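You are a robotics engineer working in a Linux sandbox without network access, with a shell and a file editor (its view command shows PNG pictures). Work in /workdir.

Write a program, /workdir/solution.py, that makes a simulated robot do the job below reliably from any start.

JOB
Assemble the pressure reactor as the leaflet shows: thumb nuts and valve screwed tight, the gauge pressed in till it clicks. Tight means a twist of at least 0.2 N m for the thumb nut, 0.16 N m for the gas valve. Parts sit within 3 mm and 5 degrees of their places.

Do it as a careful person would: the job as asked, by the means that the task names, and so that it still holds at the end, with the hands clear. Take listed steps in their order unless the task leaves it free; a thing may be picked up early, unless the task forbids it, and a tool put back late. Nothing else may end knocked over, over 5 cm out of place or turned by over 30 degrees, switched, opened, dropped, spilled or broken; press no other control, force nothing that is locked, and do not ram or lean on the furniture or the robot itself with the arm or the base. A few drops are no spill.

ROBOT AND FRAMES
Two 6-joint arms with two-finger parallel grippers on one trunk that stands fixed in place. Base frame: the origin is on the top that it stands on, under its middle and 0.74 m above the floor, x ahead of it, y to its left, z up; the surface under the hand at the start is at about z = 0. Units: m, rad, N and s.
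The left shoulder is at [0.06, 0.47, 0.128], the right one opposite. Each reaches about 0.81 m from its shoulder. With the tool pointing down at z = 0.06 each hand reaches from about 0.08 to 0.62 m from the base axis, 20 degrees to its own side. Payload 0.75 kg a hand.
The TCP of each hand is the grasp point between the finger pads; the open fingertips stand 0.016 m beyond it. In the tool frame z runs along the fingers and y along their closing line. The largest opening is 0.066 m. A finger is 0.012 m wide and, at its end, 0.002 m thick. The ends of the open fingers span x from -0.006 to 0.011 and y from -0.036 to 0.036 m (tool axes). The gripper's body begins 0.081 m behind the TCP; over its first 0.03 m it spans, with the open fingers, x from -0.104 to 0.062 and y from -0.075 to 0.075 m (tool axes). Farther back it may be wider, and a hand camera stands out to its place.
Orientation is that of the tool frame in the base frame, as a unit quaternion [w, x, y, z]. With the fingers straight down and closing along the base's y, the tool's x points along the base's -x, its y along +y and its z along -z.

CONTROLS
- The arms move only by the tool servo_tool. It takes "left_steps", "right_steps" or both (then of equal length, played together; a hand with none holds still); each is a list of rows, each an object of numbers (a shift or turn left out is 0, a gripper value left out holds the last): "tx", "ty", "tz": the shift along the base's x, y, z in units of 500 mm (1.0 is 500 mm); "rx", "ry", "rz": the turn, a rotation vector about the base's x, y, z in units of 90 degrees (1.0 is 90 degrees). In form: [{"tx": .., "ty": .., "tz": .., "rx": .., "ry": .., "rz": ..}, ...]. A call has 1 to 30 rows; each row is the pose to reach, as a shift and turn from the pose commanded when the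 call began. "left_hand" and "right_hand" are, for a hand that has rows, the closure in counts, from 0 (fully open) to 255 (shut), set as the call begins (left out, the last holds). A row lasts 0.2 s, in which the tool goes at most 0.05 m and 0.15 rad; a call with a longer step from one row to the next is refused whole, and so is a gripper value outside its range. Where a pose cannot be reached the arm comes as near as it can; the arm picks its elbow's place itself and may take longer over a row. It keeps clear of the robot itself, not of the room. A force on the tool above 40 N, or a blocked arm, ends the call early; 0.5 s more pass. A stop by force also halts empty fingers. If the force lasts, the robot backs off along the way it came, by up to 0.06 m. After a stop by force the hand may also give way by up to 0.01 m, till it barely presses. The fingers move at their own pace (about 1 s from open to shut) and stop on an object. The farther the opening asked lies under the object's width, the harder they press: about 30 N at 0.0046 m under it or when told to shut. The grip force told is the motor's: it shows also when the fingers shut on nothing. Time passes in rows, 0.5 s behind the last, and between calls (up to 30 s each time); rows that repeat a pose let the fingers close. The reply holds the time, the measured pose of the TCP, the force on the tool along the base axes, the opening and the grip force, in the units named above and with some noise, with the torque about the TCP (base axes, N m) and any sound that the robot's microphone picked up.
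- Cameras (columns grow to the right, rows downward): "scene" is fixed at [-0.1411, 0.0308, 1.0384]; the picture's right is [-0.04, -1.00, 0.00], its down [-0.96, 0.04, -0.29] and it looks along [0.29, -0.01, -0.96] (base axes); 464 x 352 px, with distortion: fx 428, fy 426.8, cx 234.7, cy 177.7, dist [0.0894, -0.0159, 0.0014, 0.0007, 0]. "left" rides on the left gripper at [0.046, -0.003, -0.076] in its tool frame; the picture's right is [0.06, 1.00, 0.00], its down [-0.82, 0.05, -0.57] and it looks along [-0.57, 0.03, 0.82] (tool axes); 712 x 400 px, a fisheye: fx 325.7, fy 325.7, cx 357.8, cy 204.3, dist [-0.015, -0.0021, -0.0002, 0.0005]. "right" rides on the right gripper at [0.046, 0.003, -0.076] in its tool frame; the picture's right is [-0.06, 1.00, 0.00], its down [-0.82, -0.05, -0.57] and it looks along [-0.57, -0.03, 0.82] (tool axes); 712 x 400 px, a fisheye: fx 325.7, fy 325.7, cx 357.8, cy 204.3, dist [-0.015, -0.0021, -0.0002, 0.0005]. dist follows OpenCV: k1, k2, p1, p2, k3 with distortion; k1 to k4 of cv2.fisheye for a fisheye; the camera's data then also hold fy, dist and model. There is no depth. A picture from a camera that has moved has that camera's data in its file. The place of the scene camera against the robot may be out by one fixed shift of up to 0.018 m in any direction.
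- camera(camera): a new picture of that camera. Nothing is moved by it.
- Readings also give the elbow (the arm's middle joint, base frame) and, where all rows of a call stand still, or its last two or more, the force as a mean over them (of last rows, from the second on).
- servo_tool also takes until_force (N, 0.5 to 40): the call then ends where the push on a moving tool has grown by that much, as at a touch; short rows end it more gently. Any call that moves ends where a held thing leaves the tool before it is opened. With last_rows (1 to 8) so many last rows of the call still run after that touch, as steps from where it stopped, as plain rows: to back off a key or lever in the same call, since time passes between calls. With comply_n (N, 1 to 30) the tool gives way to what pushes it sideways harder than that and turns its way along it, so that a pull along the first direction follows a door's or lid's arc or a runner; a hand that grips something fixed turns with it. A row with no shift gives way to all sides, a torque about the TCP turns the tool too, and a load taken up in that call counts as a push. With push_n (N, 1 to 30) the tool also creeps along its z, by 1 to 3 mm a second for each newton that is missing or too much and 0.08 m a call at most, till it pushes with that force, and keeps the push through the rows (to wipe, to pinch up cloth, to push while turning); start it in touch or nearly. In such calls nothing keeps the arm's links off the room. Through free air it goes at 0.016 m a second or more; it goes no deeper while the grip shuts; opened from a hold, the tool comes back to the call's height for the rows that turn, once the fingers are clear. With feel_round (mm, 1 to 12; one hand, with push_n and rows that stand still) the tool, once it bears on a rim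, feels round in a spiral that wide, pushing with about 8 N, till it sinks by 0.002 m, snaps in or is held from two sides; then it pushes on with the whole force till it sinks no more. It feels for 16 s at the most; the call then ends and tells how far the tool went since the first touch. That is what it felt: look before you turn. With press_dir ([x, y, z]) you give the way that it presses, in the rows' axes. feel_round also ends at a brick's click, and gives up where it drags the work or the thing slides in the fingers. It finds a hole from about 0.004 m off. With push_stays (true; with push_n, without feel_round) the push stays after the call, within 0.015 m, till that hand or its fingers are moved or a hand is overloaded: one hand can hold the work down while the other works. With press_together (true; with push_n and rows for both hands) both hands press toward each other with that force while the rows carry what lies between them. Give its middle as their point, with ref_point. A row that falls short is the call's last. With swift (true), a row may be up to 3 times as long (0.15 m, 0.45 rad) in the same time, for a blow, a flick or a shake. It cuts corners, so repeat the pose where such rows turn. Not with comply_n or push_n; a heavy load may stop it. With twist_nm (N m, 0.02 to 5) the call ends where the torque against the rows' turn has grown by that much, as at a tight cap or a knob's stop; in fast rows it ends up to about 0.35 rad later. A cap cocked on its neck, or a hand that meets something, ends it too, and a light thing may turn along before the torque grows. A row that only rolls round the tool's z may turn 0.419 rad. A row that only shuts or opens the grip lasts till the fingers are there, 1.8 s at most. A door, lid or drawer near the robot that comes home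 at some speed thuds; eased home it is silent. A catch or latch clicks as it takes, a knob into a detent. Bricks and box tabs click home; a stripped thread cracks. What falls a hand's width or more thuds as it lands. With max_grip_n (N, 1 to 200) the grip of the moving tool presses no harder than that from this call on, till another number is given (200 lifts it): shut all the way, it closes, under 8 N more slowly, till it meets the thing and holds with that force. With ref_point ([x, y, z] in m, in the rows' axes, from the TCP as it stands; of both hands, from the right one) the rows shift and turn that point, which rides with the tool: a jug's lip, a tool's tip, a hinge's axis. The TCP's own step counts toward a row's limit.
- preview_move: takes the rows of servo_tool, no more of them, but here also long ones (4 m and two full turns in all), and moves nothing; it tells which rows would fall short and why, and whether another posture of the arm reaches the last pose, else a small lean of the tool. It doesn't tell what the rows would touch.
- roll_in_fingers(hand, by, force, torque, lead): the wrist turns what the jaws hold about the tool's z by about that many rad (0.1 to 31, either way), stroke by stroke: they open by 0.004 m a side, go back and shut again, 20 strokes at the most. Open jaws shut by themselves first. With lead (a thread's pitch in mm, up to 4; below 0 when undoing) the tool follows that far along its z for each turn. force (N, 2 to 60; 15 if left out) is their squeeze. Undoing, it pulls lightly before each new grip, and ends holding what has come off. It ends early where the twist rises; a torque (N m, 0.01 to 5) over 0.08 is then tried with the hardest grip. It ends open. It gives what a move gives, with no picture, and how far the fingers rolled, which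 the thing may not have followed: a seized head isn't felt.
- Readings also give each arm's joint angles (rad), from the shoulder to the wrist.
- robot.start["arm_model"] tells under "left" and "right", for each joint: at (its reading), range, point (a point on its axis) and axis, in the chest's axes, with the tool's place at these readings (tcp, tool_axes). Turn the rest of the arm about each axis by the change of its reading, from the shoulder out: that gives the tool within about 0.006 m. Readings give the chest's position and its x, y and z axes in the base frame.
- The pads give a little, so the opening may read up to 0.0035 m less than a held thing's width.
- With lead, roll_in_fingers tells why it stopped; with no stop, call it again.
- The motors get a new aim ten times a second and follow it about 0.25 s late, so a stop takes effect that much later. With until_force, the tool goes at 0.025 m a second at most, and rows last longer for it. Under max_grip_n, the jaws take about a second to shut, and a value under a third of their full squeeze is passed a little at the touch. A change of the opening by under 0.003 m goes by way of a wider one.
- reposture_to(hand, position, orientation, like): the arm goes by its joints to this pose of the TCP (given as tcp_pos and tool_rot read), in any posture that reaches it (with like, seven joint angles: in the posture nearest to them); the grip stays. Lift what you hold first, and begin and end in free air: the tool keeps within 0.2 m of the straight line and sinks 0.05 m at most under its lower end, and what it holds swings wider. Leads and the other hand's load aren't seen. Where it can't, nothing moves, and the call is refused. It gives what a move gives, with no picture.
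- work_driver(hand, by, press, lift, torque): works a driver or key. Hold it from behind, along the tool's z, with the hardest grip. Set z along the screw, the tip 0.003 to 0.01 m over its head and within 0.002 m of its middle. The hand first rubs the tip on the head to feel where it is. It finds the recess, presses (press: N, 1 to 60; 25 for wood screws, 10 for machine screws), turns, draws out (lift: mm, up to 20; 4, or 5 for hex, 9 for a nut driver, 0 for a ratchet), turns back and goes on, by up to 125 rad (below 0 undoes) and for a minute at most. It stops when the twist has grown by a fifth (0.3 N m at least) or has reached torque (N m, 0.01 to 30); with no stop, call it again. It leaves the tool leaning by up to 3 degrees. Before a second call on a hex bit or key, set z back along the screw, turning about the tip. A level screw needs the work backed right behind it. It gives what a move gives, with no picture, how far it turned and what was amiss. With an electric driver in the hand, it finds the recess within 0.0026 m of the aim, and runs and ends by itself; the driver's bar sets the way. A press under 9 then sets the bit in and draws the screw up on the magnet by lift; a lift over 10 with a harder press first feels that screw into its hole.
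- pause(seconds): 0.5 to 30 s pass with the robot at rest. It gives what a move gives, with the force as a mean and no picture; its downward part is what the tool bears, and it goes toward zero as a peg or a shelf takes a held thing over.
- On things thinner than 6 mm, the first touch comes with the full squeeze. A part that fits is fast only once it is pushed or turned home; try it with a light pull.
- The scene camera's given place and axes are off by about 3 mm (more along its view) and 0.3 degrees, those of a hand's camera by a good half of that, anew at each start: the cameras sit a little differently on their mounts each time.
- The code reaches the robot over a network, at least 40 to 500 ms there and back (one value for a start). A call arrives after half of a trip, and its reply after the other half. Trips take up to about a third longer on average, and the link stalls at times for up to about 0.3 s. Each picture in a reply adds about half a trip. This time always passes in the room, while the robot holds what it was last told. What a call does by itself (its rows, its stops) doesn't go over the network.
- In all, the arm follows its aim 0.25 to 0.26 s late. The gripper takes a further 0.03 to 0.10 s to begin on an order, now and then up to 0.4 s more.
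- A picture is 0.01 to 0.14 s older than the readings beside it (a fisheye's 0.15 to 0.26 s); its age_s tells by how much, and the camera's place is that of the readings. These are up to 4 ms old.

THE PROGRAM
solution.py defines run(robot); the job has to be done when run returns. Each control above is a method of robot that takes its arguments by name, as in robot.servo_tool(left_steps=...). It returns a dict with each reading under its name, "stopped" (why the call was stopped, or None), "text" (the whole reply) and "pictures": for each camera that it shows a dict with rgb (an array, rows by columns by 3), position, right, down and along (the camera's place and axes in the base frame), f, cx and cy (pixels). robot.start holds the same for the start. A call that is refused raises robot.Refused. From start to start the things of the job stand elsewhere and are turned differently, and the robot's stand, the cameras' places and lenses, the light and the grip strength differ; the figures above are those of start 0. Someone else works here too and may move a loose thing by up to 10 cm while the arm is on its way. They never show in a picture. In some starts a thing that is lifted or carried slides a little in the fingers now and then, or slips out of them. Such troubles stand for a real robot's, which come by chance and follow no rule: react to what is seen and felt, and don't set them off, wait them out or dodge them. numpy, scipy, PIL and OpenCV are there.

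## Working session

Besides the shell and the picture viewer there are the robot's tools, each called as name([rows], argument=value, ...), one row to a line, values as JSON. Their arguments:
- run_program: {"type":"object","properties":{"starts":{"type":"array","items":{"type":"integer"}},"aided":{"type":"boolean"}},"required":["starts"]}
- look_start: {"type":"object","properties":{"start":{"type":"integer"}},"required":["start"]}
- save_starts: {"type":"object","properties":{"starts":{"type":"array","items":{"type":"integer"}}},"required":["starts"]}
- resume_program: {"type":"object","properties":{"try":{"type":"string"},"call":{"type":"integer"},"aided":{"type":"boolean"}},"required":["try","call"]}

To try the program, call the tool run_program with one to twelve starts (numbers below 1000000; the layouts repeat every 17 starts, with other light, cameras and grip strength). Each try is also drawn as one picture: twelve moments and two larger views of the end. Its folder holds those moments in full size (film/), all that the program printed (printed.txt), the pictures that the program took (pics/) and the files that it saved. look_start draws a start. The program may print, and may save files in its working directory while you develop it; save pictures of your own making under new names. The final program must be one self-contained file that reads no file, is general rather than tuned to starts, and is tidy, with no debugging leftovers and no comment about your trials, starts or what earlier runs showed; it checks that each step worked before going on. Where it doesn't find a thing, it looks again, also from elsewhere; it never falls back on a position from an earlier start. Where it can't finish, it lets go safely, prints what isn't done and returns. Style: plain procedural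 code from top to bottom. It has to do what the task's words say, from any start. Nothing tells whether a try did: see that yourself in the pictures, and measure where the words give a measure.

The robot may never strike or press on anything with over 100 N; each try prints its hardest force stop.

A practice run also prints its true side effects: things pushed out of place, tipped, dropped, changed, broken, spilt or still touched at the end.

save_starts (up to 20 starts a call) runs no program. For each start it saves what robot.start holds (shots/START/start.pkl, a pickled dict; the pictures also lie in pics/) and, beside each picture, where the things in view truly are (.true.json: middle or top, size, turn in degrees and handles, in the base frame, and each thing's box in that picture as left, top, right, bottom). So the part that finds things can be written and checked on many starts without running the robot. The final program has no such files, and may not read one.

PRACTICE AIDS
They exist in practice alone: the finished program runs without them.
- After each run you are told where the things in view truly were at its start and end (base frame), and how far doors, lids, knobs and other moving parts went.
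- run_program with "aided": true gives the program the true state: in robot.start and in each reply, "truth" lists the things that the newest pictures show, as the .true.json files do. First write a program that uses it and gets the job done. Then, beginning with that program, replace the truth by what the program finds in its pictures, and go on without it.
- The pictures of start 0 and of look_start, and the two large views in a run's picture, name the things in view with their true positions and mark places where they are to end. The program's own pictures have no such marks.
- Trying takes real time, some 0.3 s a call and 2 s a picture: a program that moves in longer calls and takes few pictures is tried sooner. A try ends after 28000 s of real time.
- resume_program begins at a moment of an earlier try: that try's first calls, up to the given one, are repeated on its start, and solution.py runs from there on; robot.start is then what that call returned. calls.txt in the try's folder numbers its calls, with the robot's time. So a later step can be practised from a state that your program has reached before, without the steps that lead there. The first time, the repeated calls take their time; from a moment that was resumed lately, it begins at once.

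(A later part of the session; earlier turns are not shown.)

run_program(starts=[246,249,252,254,256,257], aided=true)

```text
start 246: the program ran to its end; ended at 758 s after 449 calls; force stops 0; side effects: none; picture: runs/054_start246/film.png
truly, at the start (base frame, m): white liner middle [0.343, 0.298, 0.046], turned 75.0 degrees; liner lid middle [0.106, 0.323, 0.008], turned -150.0 degrees; red gasket middle [0.222, 0.168, 0.029], turned -96.0 degrees; reactor head middle [0.332, 0.155, 0.041], turned -96.0 degrees; thumb nut middle [0.155, 0.022, 0.016], turned -81.0 degrees; thumb nut middle [0.257, -0.118, 0.012], turned 73.0 degrees; thumb nut middle [0.099, -0.266, 0.016], turned 13.0 degrees; thumb nut middle [0.151, -0.118, 0.016], turned 77.0 degrees; gas valve middle [0.207, -0.179, 0.042], turned -49.0 degrees; pressure gauge middle [0.214, -0.301, 0.038], turned 171.0 degrees; parts board middle [0.287, 0.161, 0.016], turned -96.0 degrees; leaflet middle [0.52, -0.027, 0.133], turned -91.0 degrees; parts board middle [0.253, -0.236, 0.012], turned -104.0 degrees
truly, at the end (base frame, m): reactor head middle [0.285, -0.01, 0.139], turned 178.0 degrees; thumb nut middle [0.155, 0.022, 0.016], turned -81.0 degrees; thumb nut middle [0.257, -0.118, 0.012], turned 73.0 degrees; thumb nut middle [0.099, -0.266, 0.016], turned 13.0 degrees; thumb nut middle [0.151, -0.118, 0.016], turned 77.0 degrees; gas valve middle [0.277, -0.009, 0.18], turned 176.0 degrees; pressure gauge middle [0.214, -0.301, 0.038], turned 171.0 degrees; leaflet middle [0.52, -0.027, 0.133], turned -91.0 degrees; parts board middle [0.287, 0.16, 0.016], turned -96.0 degrees; parts board middle [0.253, -0.236, 0.012], turned -104.0 degrees

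start 249: the program ran to its end; ended at 773 s after 441 calls; force stops 0; side effects: none; picture: runs/054_start249/film.png
truly, at the start (base frame, m): white liner middle [0.331, 0.109, 0.046], turned -81.0 degrees; liner lid middle [0.079, 0.063, 0.008], turned 64.0 degrees; red gasket middle [0.205, 0.296, 0.029], turned -101.0 degrees; reactor head middle [0.312, 0.274, 0.041], turned -101.0 degrees; thumb nut middle [0.167, -0.273, 0.016], turned -163.0 degrees; thumb nut middle [0.063, -0.226, 0.013], turned 88.0 degrees; thumb nut middle [0.073, -0.113, 0.016], turned -119.0 degrees; thumb nut middle [0.309, -0.044, 0.012], turned 75.0 degrees; gas valve middle [0.237, -0.202, 0.042], turned -73.0 degrees; pressure gauge middle [0.077, -0.042, 0.038], turned 70.0 degrees; leaflet middle [0.473, -0.046, 0.133], turned -90.0 degrees; blue sample tube middle [0.363, -0.465, 0.101], turned -90.0 degrees; red sample tube middle [0.311, -0.465, 0.101], turned -90.0 degrees; green sample tube middle [0.259, -0.465, 0.101], turned -90.0 degrees; parts board middle [0.193, -0.171, 0.012], turned -92.0 degrees; parts board middle [0.268, 0.283, 0.016], turned -101.0 degrees
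truly, at the end (base frame, m): reactor head middle [0.235, 0.04, 0.139], turned -92.0 degrees; thumb nut middle [0.167, -0.273, 0.016], turned -163.0 degrees; thumb nut middle [0.063, -0.226, 0.013], turned 88.0 degrees; thumb nut middle [0.073, -0.113, 0.016], turned -119.0 degrees; thumb nut middle [0.309, -0.044, 0.012], turned 75.0 degrees; gas valve middle [0.236, 0.048, 0.18], turned 84.0 degrees; pressure gauge middle [0.077, -0.042, 0.038], turned 70.0 degrees; yellow sample tube middle [0.207, -0.465, 0.101], turned -90.0 degrees; green sample tube middle [0.259, -0.465, 0.101], turned -90.0 degrees; red sample tube middle [0.311, -0.465, 0.101], turned -90.0 degrees; leaflet middle [0.473, -0.046, 0.133], turned -90.0 degrees; parts board middle [0.193, -0.171, 0.012], turned -92.0 degrees; blue sample tube middle [0.363, -0.465, 0.101], turned -90.0 degrees; parts board middle [0.268, 0.283, 0.016], turned -101.0 degrees; tube holder middle [0.285, -0.465, 0.026], turned -90.0 degrees

start 252: the program ran to its end; ended at 500 s after 293 calls; force stops 0; side effects: pr valve is still touched; picture: runs/054_start252/film.png
truly, at the start (base frame, m): white liner middle [0.218, 0.326, 0.046], turned -33.0 degrees; liner lid middle [0.392, 0.235, 0.008], turned 104.0 degrees; red gasket middle [0.125, 0.186, 0.029], turned -105.0 degrees; reactor head middle [0.231, 0.158, 0.041], turned -105.0 degrees; thumb nut middle [0.25, -0.235, 0.028], turned 24.0 degrees; thumb nut middle [0.197, -0.369, 0.016], turned 137.0 degrees; thumb nut middle [0.142, -0.162, 0.016], turned 142.0 degrees; thumb nut middle [0.356, -0.143, 0.016], turned -176.0 degrees; gas valve middle [0.145, 0.031, 0.03], turned -74.0 degrees; pressure gauge middle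 [0.019, -0.338, 0.031], turned 152.0 degrees; leaflet middle [0.484, -0.14, 0.133], turned -90.0 degrees; parts board middle [0.188, 0.169, 0.016], turned -105.0 degrees; parts board middle [0.209, -0.265, 0.012], turned -91.0 degrees
truly, at the end (base frame, m): reactor head middle [0.235, -0.06, 0.139], turned -179.0 degrees; thumb nut middle [0.25, -0.235, 0.028], turned 24.0 degrees; thumb nut middle [0.197, -0.369, 0.016], turned 137.0 degrees; thumb nut middle [0.142, -0.162, 0.016], turned 142.0 degrees; thumb nut middle [0.356, -0.143, 0.016], turned -176.0 degrees; gas valve middle [0.237, -0.069, 0.219], turned -66.0 degrees; pressure gauge middle [0.019, -0.338, 0.031], turned 152.0 degrees; parts board middle [0.188, 0.169, 0.016], turned -105.0 degrees; leaflet middle [0.484, -0.14, 0.133], turned -90.0 degrees; parts board middle [0.209, -0.265, 0.012], turned -91.0 degrees

start 254: the program ran to its end; ended at 675 s after 439 calls; force stops 0; side effects: none; picture: runs/054_start254/film.png
truly, at the start (base frame, m): white liner middle [0.312, 0.311, 0.046], turned -107.0 degrees; liner lid middle [0.033, 0.333, 0.008], turned -86.0 degrees; red gasket middle [0.058, 0.189, 0.029], turned -86.0 degrees; reactor head middle [0.168, 0.197, 0.041], turned -86.0 degrees; thumb nut middle [0.157, 0.081, 0.016], turned 94.0 degrees; thumb nut middle [0.196, -0.239, 0.028], turned 65.0 degrees; thumb nut middle [0.058, -0.202, 0.016], turned 22.0 degrees; thumb nut middle [0.041, -0.078, 0.016], turned 175.0 degrees; gas valve middle [0.096, -0.053, 0.03], turned -13.0 degrees; pressure gauge middle [0.038, -0.244, 0.011], turned -117.0 degrees; red sample tube middle [0.311, -0.515, 0.101], turned -90.0 degrees; green sample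 tube middle [0.259, -0.515, 0.101], turned -90.0 degrees; blue sample tube middle [0.363, -0.515, 0.101], turned -90.0 degrees; yellow sample tube middle [0.207, -0.515, 0.101], turned -90.0 degrees; tube holder middle [0.285, -0.515, 0.026], turned -90.0 degrees; parts board middle [0.241, -0.238, 0.012], turned -120.0 degrees
truly, at the end (base frame, m): reactor head middle [0.235, -0.01, 0.139], turned -92.0 degrees; thumb nut middle [0.157, 0.081, 0.016], turned 94.0 degrees; thumb nut middle [0.196, -0.239, 0.028], turned 65.0 degrees; thumb nut middle [0.058, -0.202, 0.016], turned 22.0 degrees; thumb nut middle [0.041, -0.078, 0.016], turned 175.0 degrees; gas valve middle [0.234, -0.002, 0.18], turned 97.0 degrees; pressure gauge middle [0.038, -0.244, 0.011], turned -117.0 degrees; leaflet middle [0.484, -0.09, 0.133], turned -90.0 degrees; parts board middle [0.123, 0.194, 0.016], turned -86.0 degrees; parts board middle [0.241, -0.238, 0.012], turned -120.0 degrees

start 256: the program ran to its end; ended at 731 s after 460 calls; force stops 0; side effects: none; picture: runs/054_start256/film.png
truly, at the start (base frame, m): white liner middle [0.365, 0.25, 0.046], turned 63.0 degrees; liner lid middle [0.244, 0.348, 0.008], turned 44.0 degrees; red gasket middle [0.109, 0.204, 0.029], turned -83.0 degrees; reactor head middle [0.219, 0.216, 0.041], turned -83.0 degrees; thumb nut middle [0.373, -0.093, 0.016], turned -71.0 degrees; thumb nut middle [0.076, -0.29, 0.016], turned 150.0 degrees; thumb nut middle [0.255, -0.22, 0.028], turned 149.0 degrees; thumb nut middle [0.136, 0.022, 0.016], turned -170.0 degrees; gas valve middle [0.331, -0.211, 0.03], turned 162.0 degrees; pressure gauge middle [0.193, -0.283, 0.038], turned -22.0 degrees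; leaflet middle [0.505, -0.022, 0.133], turned -91.0 degrees; parts board middle [0.18, -0.202, 0.012], turned -66.0 degrees; parts board middle [0.174, 0.211, 0.016], turned -83.0 degrees; green sample tube middle [0.309, -0.515, 0.101], turned -90.0 degrees; yellow sample tube middle [0.257, -0.515, 0.101], turned -90.0 degrees; red sample tube middle [0.361, -0.515, 0.101], turned -90.0 degrees
truly, at the end (base frame, m): reactor head middle [0.285, -0.01, 0.139], turned -1.0 degrees; thumb nut middle [0.373, -0.093, 0.016], turned -71.0 degrees; thumb nut middle [0.076, -0.29, 0.016], turned 150.0 degrees; thumb nut middle [0.255, -0.22, 0.028], turned 149.0 degrees; thumb nut middle [0.136, 0.022, 0.016], turned -170.0 degrees; gas valve middle [0.277, -0.011, 0.18], turned -170.0 degrees; pressure gauge middle [0.193, -0.283, 0.038], turned -22.0 degrees; leaflet middle [0.505, -0.022, 0.133], turned -91.0 degrees; parts board middle [0.174, 0.211, 0.016], turned -84.0 degrees; parts board middle [0.18, -0.202, 0.012], turned -66.0 degrees

start 257: the program ran to its end; ended at 825 s after 454 calls; force stops 0; side effects: none; picture: runs/054_start257/film.png
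truly, at the start (base frame, m): white liner middle [0.395, 0.383, 0.046], turned 78.0 degrees; liner lid middle [0.259, 0.453, 0.008], turned -63.0 degrees; red gasket middle [0.137, 0.251, 0.029], turned -76.0 degrees; reactor head middle [0.244, 0.278, 0.041], turned -76.0 degrees; thumb nut middle [0.389, 0.154, 0.016], turned 154.0 degrees; thumb nut middle [0.186, 0.046, 0.016], turned -145.0 degrees; thumb nut middle [0.336, 0.009, 0.016], turned -149.0 degrees; thumb nut middle [0.09, -0.012, 0.016], turned -80.0 degrees; gas valve middle [0.332, -0.201, 0.042], turned 20.0 degrees; pressure gauge middle [0.25, 0.012, 0.038], turned -17.0 degrees; parts board middle [0.286, -0.149, 0.012], turned -86.0 degrees; leaflet middle [0.521, -0.03, 0.133], turned -91.0 degrees; parts board middle [0.2, 0.267, 0.016], turned -76.0 degrees; green sample tube middle [0.309, -0.415, 0.101], turned -90.0 degrees; yellow sample tube middle [0.257, -0.415, 0.101], turned -90.0 degrees; red sample tube middle [0.361, -0.415, 0.101], turned -90.0 degrees
truly, at the end (base frame, m): reactor head middle [0.285, 0.09, 0.139], turned -92.0 degrees; thumb nut middle [0.389, 0.154, 0.016], turned 154.0 degrees; thumb nut middle [0.186, 0.046, 0.016], turned -145.0 degrees; thumb nut middle [0.336, 0.009, 0.016], turned -149.0 degrees; thumb nut middle [0.09, -0.012, 0.016], turned -80.0 degrees; gas valve middle [0.281, 0.083, 0.18], turned -124.0 degrees; pressure gauge middle [0.25, 0.012, 0.038], turned -17.0 degrees; yellow sample tube middle [0.257, -0.415, 0.101], turned -90.0 degrees; green sample tube middle [0.309, -0.415, 0.101], turned -90.0 degrees; parts board middle [0.2, 0.267, 0.016], turned -76.0 degrees; red sample tube middle [0.361, -0.415, 0.101], turned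 -90.0 degrees; leaflet middle [0.521, -0.03, 0.133], turned -91.0 degrees; parts board middle [0.286, -0.149, 0.012], turned -86.0 degrees; blue sample tube middle [0.413, -0.415, 0.101], turned -90.0 degrees; tube holder middle [0.335, -0.415, 0.026], turned -90.0 degrees
```

```bash
cd /workdir && cp tmp/sol053.py solution.py; grep "EXP\|SETBACK\|Traceback\|crack\|Error" runs/054*/log.txt | cut -c10-230
```

```text
start246/log.txt:232 t442 c45 EXP placed (1.0, 0.155, 0)
start246/log.txt:316 t565 c46 EXP first (46.0, 0.155, 0) (35.0, 0.15, 0) 19.03312243212583
start246/log.txt:433 t735 c48 EXP second (-165.0, 0.155, 0) (-174.0, 0.15, 0) 18.985351704626776
start246/log.txt:447 t756 c48 EXP more 0.31@-177.0 0.35@178.0 0.50@176.0 0.58@176.0 0.75@176.0 0.89@176.0 0.54@176.0 0.54@176.0
start249/log.txt:218 t439 c46 EXP placed (-90.0, 0.155, 0)
start249/log.txt:300 t563 c47 EXP first (-47.0, 0.155, 0) (-52.0, 0.15, 0) 18.940134061101077
start249/log.txt:425 t754 c48 EXP second (103.0, 0.155, 0) (90.0, 0.15, 0) 19.06871982494805
start249/log.txt:439 t770 c49 EXP more 0.32@86.0 0.55@84.0 0.58@84.0 0.74@84.0 0.80@84.0 0.51@84.0 0.49@84.0 0.39@84.0
start252/log.txt:267 t454 c56 EXP placed (-75.0, 0.155, 0)
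start252/log.txt:293 t500 c58 SETBACK in screw the fingers missed the valve
start252/log.txt:293 t500 c58 Traceback (most recent call last):
start252/log.txt:    say('EXP placed',true_yaw()); turn_back(45*DEG,3*MM); a=true_yaw(); screw('valve',TIGHT); say('EXP first',a,true_yaw(),TURNED['valve'])
start254/log.txt:239 t404 c43 EXP placed (-81.0, 0.155, 0)
start254/log.txt:310 t504 c44 EXP first (-35.0, 0.155, 0) (-42.0, 0.15, 0) 18.98376013938232
start254/log.txt:424 t655 c45 EXP second (116.0, 0.155, 0) (102.0, 0.15, 0) 19.086287121405206
start254/log.txt:437 t673 c45 EXP more 0.32@98.0 0.84@97.0 0.92@97.0 1.10@97.0 1.17@97.0 1.52@97.0 0.85@97.0 0.70@97.0
start256/log.txt:243 t438 c49 EXP placed (14.0, 0.155, 0)
start256/log.txt:325 t548 c50 EXP first (59.0, 0.155, 0) (52.0, 0.15, 0) 18.978735671239516
start256/log.txt:445 t710 c51 EXP second (-150.0, 0.155, 0) (-160.0, 0.15, 0) 18.989390106430854
start256/log.txt:458 t729 c51 EXP more 0.30@-163.0 0.34@-168.0 0.51@-170.0 0.65@-170.0 0.76@-170.0 0.64@-170.0 0.61@-170.0 0.49@-170.0
start257/log.txt:244 t483 c46 EXP placed (60.0, 0.155, 0)
start257/log.txt:325 t616 c47 EXP first (104.0, 0.155, 0) (97.0, 0.15, 0) 18.979137288799286
start257/log.txt:439 t800 c48 EXP second (-105.0, 0.155, 0) (-119.0, 0.15, 0) 19.08077487095471
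start257/log.txt:452 t822 c49 EXP more 0.35@-123.0 0.54@-124.0 0.63@-124.0 0.81@-124.0 0.66@-124.0 0.64@-124.0 0.72@-124.0 1.59@-124.0
```

```bash
cd /workdir && sed -n '/PLAN valve/,$p' runs/054_start252/log.txt | cut -c1-250 | tail -52; ls runs/054_start252/pics | tail -6
```

```text
259 t449 c56     nudge seat [  0.4   0.7 155.7] tilt 0.4 [1.5, 3.6, 12.6] TRUE valve [0.237, -0.069, 0.185] yaw -75.0 tilt 0 z [0.155, 0.215]
260 t450 c56     nudge seat [  0.3   0.9 155.7] tilt 0.6 [0.6, 2.5, 16.4] TRUE valve [0.237, -0.069, 0.185] yaw -75.0 tilt 0 z [0.155, 0.215]
261 t450 c56     nudge seat [  0.4   1.  155.7] tilt 0.6 [2.2, 4.1, 18.7] TRUE valve [0.237, -0.069, 0.185] yaw -75.0 tilt 0 z [0.155, 0.215]
262 t451 c56     nudge seat [  0.3   0.9 155.6] tilt 0.6 [1.4, 5.9, 19.4] TRUE valve [0.237, -0.069, 0.185] yaw -75.0 tilt 0 z [0.155, 0.215]
265 t454 c56   glide right [-1.5 -0.7 -0.3]  [-1.6, -3.8, -1.8] 37.3 
267 t454 c56   fit#131 [70, 71] reactor m0.73 n952 d[-0.7 -1.7  0.8] r[-0.4  0.  -0.1] e[0.1 0.2 0.2]
267 t454 c56   fit#132 [70, 71] valve m0.74 n395 d[-0.2 -0.   0.1] r[ 0.3 -0.1 -0.7] e[0.1 0.1 0.1]
267 t454 c56   fit#133 [70, 71] valve m0.73 n398 d[-0.2 -0.1 -5.7] r[ 0.6 -0.1 -0.7] e[0.1 0.1 0.1]
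267 t454 c56   fit#134 [70, 71] valve m0.70 n389 d[-0.2  0.2  4.5] r[ 0.1 -0.1 -0.7] e[0.1 0.1 0.1]
267 t454 c56 INSPECT valve [  0.1   0.2 154.2] tilt 0.3 yaw -75.6 TRUE valve [0.237, -0.069, 0.185] yaw -75.0 tilt 0 z [0.155, 0.215]
267 t454 c56 STEP put_on ('valve',) True
267 t454 c56 CHECKPOINT ('put_on', 'valve')
267 t454 c56 EXP placed (-75.0, 0.155, 0)
269 t463 c57   travel left [171.1 310.6 266.2] [ 1.1  0.5 -3.7]
271 t471 c57   travel right [237.6 -63.8 236.5] [1.6 0.4 3. ]
272 t471 c57   fit#135 [72] reactor m0.83 n460 d[-0.3 -0.2  0.9] r[0.5 0.2 0.1] e[0.1 0.2 0.2]
273 t473 c57   settle right 1 [-0.9 -0.3 -0.6] [-0.1 -0.   0.2]  [0.6, 1.1, 1.6]
274 t474 c57   grip right 25.3 25.2 33.1 True
275 t475 c57   spin -0.79 felt -0.607 lag -3.42 turned 0.0 [  0.1   1.7 179.4] [1.9, 5.3, 5.8] 35.2 TRUE valve [0.238, -0.068, 0.185] yaw -70.0 tilt 0 z [0.155, 0.215] 178.0 tilt 0 z [0.118, 0.16]
278 t478 c57   glide right [-0.5  0.8  1.2]  [-1.4, -3.7, -1.1] 42.1 
279 t479 c57   spin -0.00 felt -0.009 lag -0.22 turned 0.0 [ -0.3   1.8 202.4] [0.0, 0.9, -0.6] 42.1 TRUE valve [0.238, -0.068, 0.185] yaw -70.0 tilt 0 z [0.155, 0.215] 179.0 tilt 0 z [0.118, 0.16]
282 t482 c57   settle right 3 [ 0.8 -0.6 -1.1] [-0.1 -0.1  0.1]  [0.9, 1.4, -0.8]
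283 t483 c57   grip right 35.1 25.2 32.5 False
284 t484 c57   spin -0.06 felt -0.043 lag -0.28 turned 0.0 [  1.3   0.7 180.6] [0.4, 2.2, 7.5] 35.1 TRUE valve [0.238, -0.067, 0.185] yaw -67.0 tilt 1 z [0.154, 0.215] 179.0 tilt 0 z [0.118, 0.16]
287 t487 c57   glide right [ 1.5 -0.  -0.1]  [-1.9, -4.0, -2.1] 41.2 
287 t487 c57 SCREW valve 0.27
289 t495 c57   travel right [236.3 -62.2 233.1] [ 0.   0.4 -0.6]
290 t495 c57   fit#136 [73] reactor m0.62 n497 d[ 0.6 -1.   0.6] r[-0.2 -0.3  0.2] e[0.2 0.2 0.2]
290 t495 c57   fit#137 [73] reactor m0.57 n491 d[ 5.7 -0.3 -1.2] r[-0.1 -0.3 -0.4] e[0.2 0.2 0.2]
290 t495 c57   fit#138 [73] reactor m0.49 n487 d[ 0.7  8.6 -0.2] r[ 1.8 -0.4 -0.2] e[0.2 0.2 0.2]
290 t495 c58   fit#139 [73] reactor m0.62 n495 d[ 0.6 -1.   6.5] r[-0.3 -0.3  0.3] e[0.2 0.2 0.2]
290 t495 c58   fit#140 [73] reactor m0.42 n470 d[-9.  -0.9  1. ] r[-0.3  2.3  0.5] e[0.2 0.2 0.2]
290 t495 c58   fit#141 [73] reactor m0.34 n485 d[-0.9 -5.7 -2.9] r[-1.2  0.3 -1.3] e[0.2 0.2 0.3]
290 t495 c58   fit#142 [73] reactor m0.62 n497 d[ 0.6 -1.  -5.5] r[-0.2 -0.3  0.2] e[0.2 0.2 0.2]
291 t497 c58   settle right 1 [-1.1  0.2 -0.4] [-0.1  0.   0.3]  [2.1, 5.1, 1.4]
292 t498 c58   grip right 35.6 25.2 33.2 False
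293 t500 c58   glide right [-1.  -1.1 -2.2]  [-2.6, -4.9, -3.6] 35.6 
293 t500 c58 SETBACK in screw the fingers missed the valve
293 t500 c58 Traceback (most recent call last):
  File "/workdir/tmp/exp.py", line 2119, in run
    try: exp(Proxy(robot))
         ~~~^^^^^^^^^^^^^^
  File "/workdir/tmp/exp.py", line 2112, in exp
    say('EXP placed',true_yaw()); turn_back(45*DEG,3*MM); a=true_yaw(); screw('valve',TIGHT); say('EXP first',a,true_yaw(),TURNED['valve'])
                                                                        ~~~~~^^^^^^^^^^^^^^^
  File "/workdir/tmp/exp.py", line 2008, in g
    try: r=f(*a,**k)
           ~^^^^^^^^
  File "/workdir/tmp/exp.py", line 1901, in screw
    raise Setback(f"the fingers missed the {name}")
<run_path>.Setback: the fingers missed the valve

302_right.json
302_right.png
307_right.json
307_right.png
326_right.json
326_right.png
```

View /workdir/runs/054_start252/film.png

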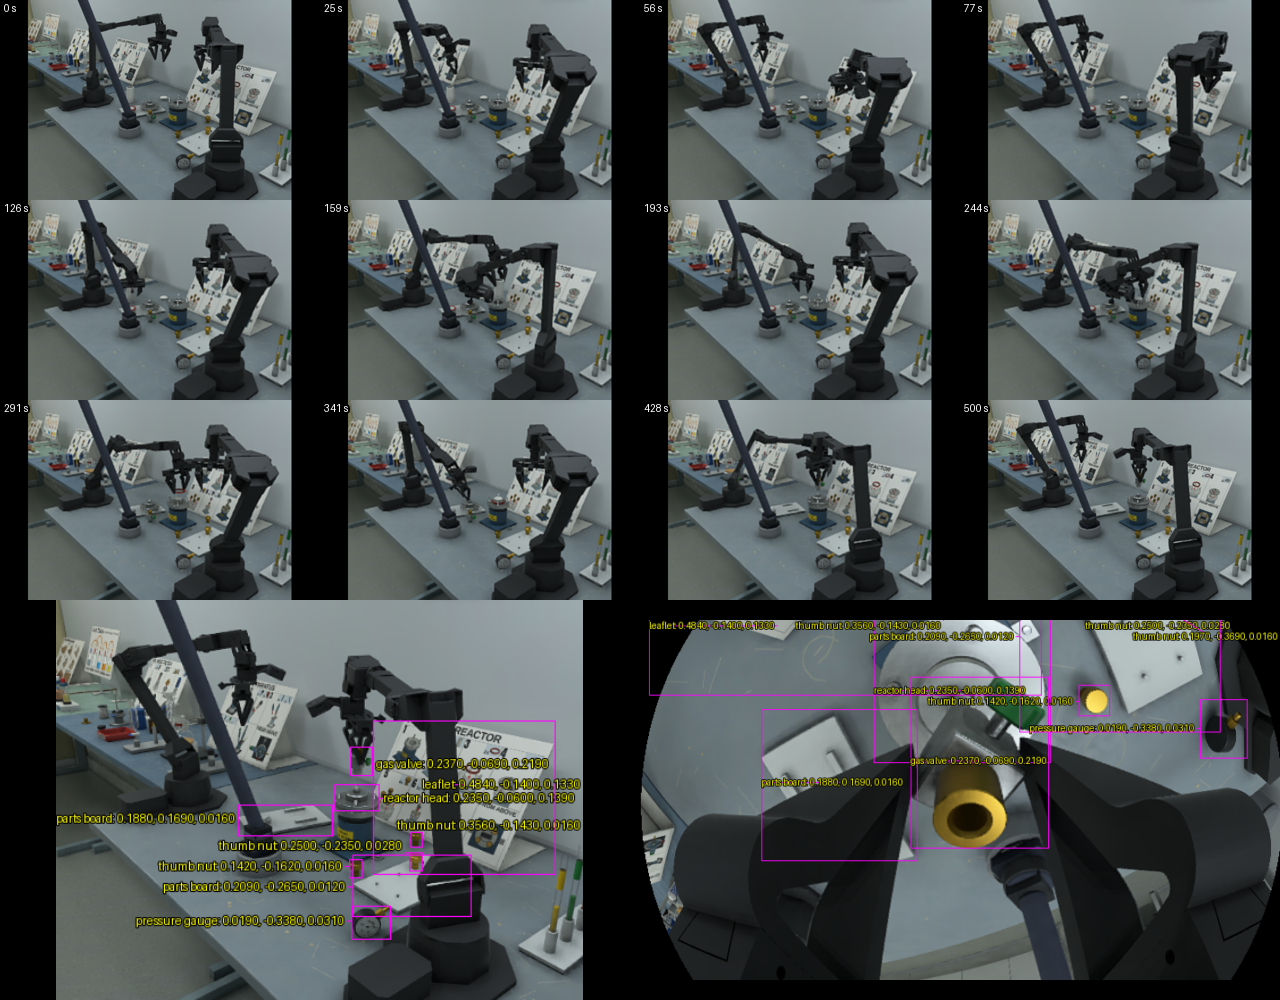

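```bash
cd /workdir && cmp solution.py tmp/sol053.py && echo same && wc -l solution.py && ls src && cat src/*.py | cmp - solution.py && echo src_same; uptime
```

```text
same
1988 solution.py
a_geom.py
b_shapes.py
c_camera.py
d_fit.py
e_find.py
f_clear.py
g_motion.py
h_look.py
i_stock.py
j_plan.py
k_handle.py
l_screw.py
m_main.py
src_same
 18:00:35 up  5:27,  0 users,  load average: 0.04, 0.04, 0.12
```

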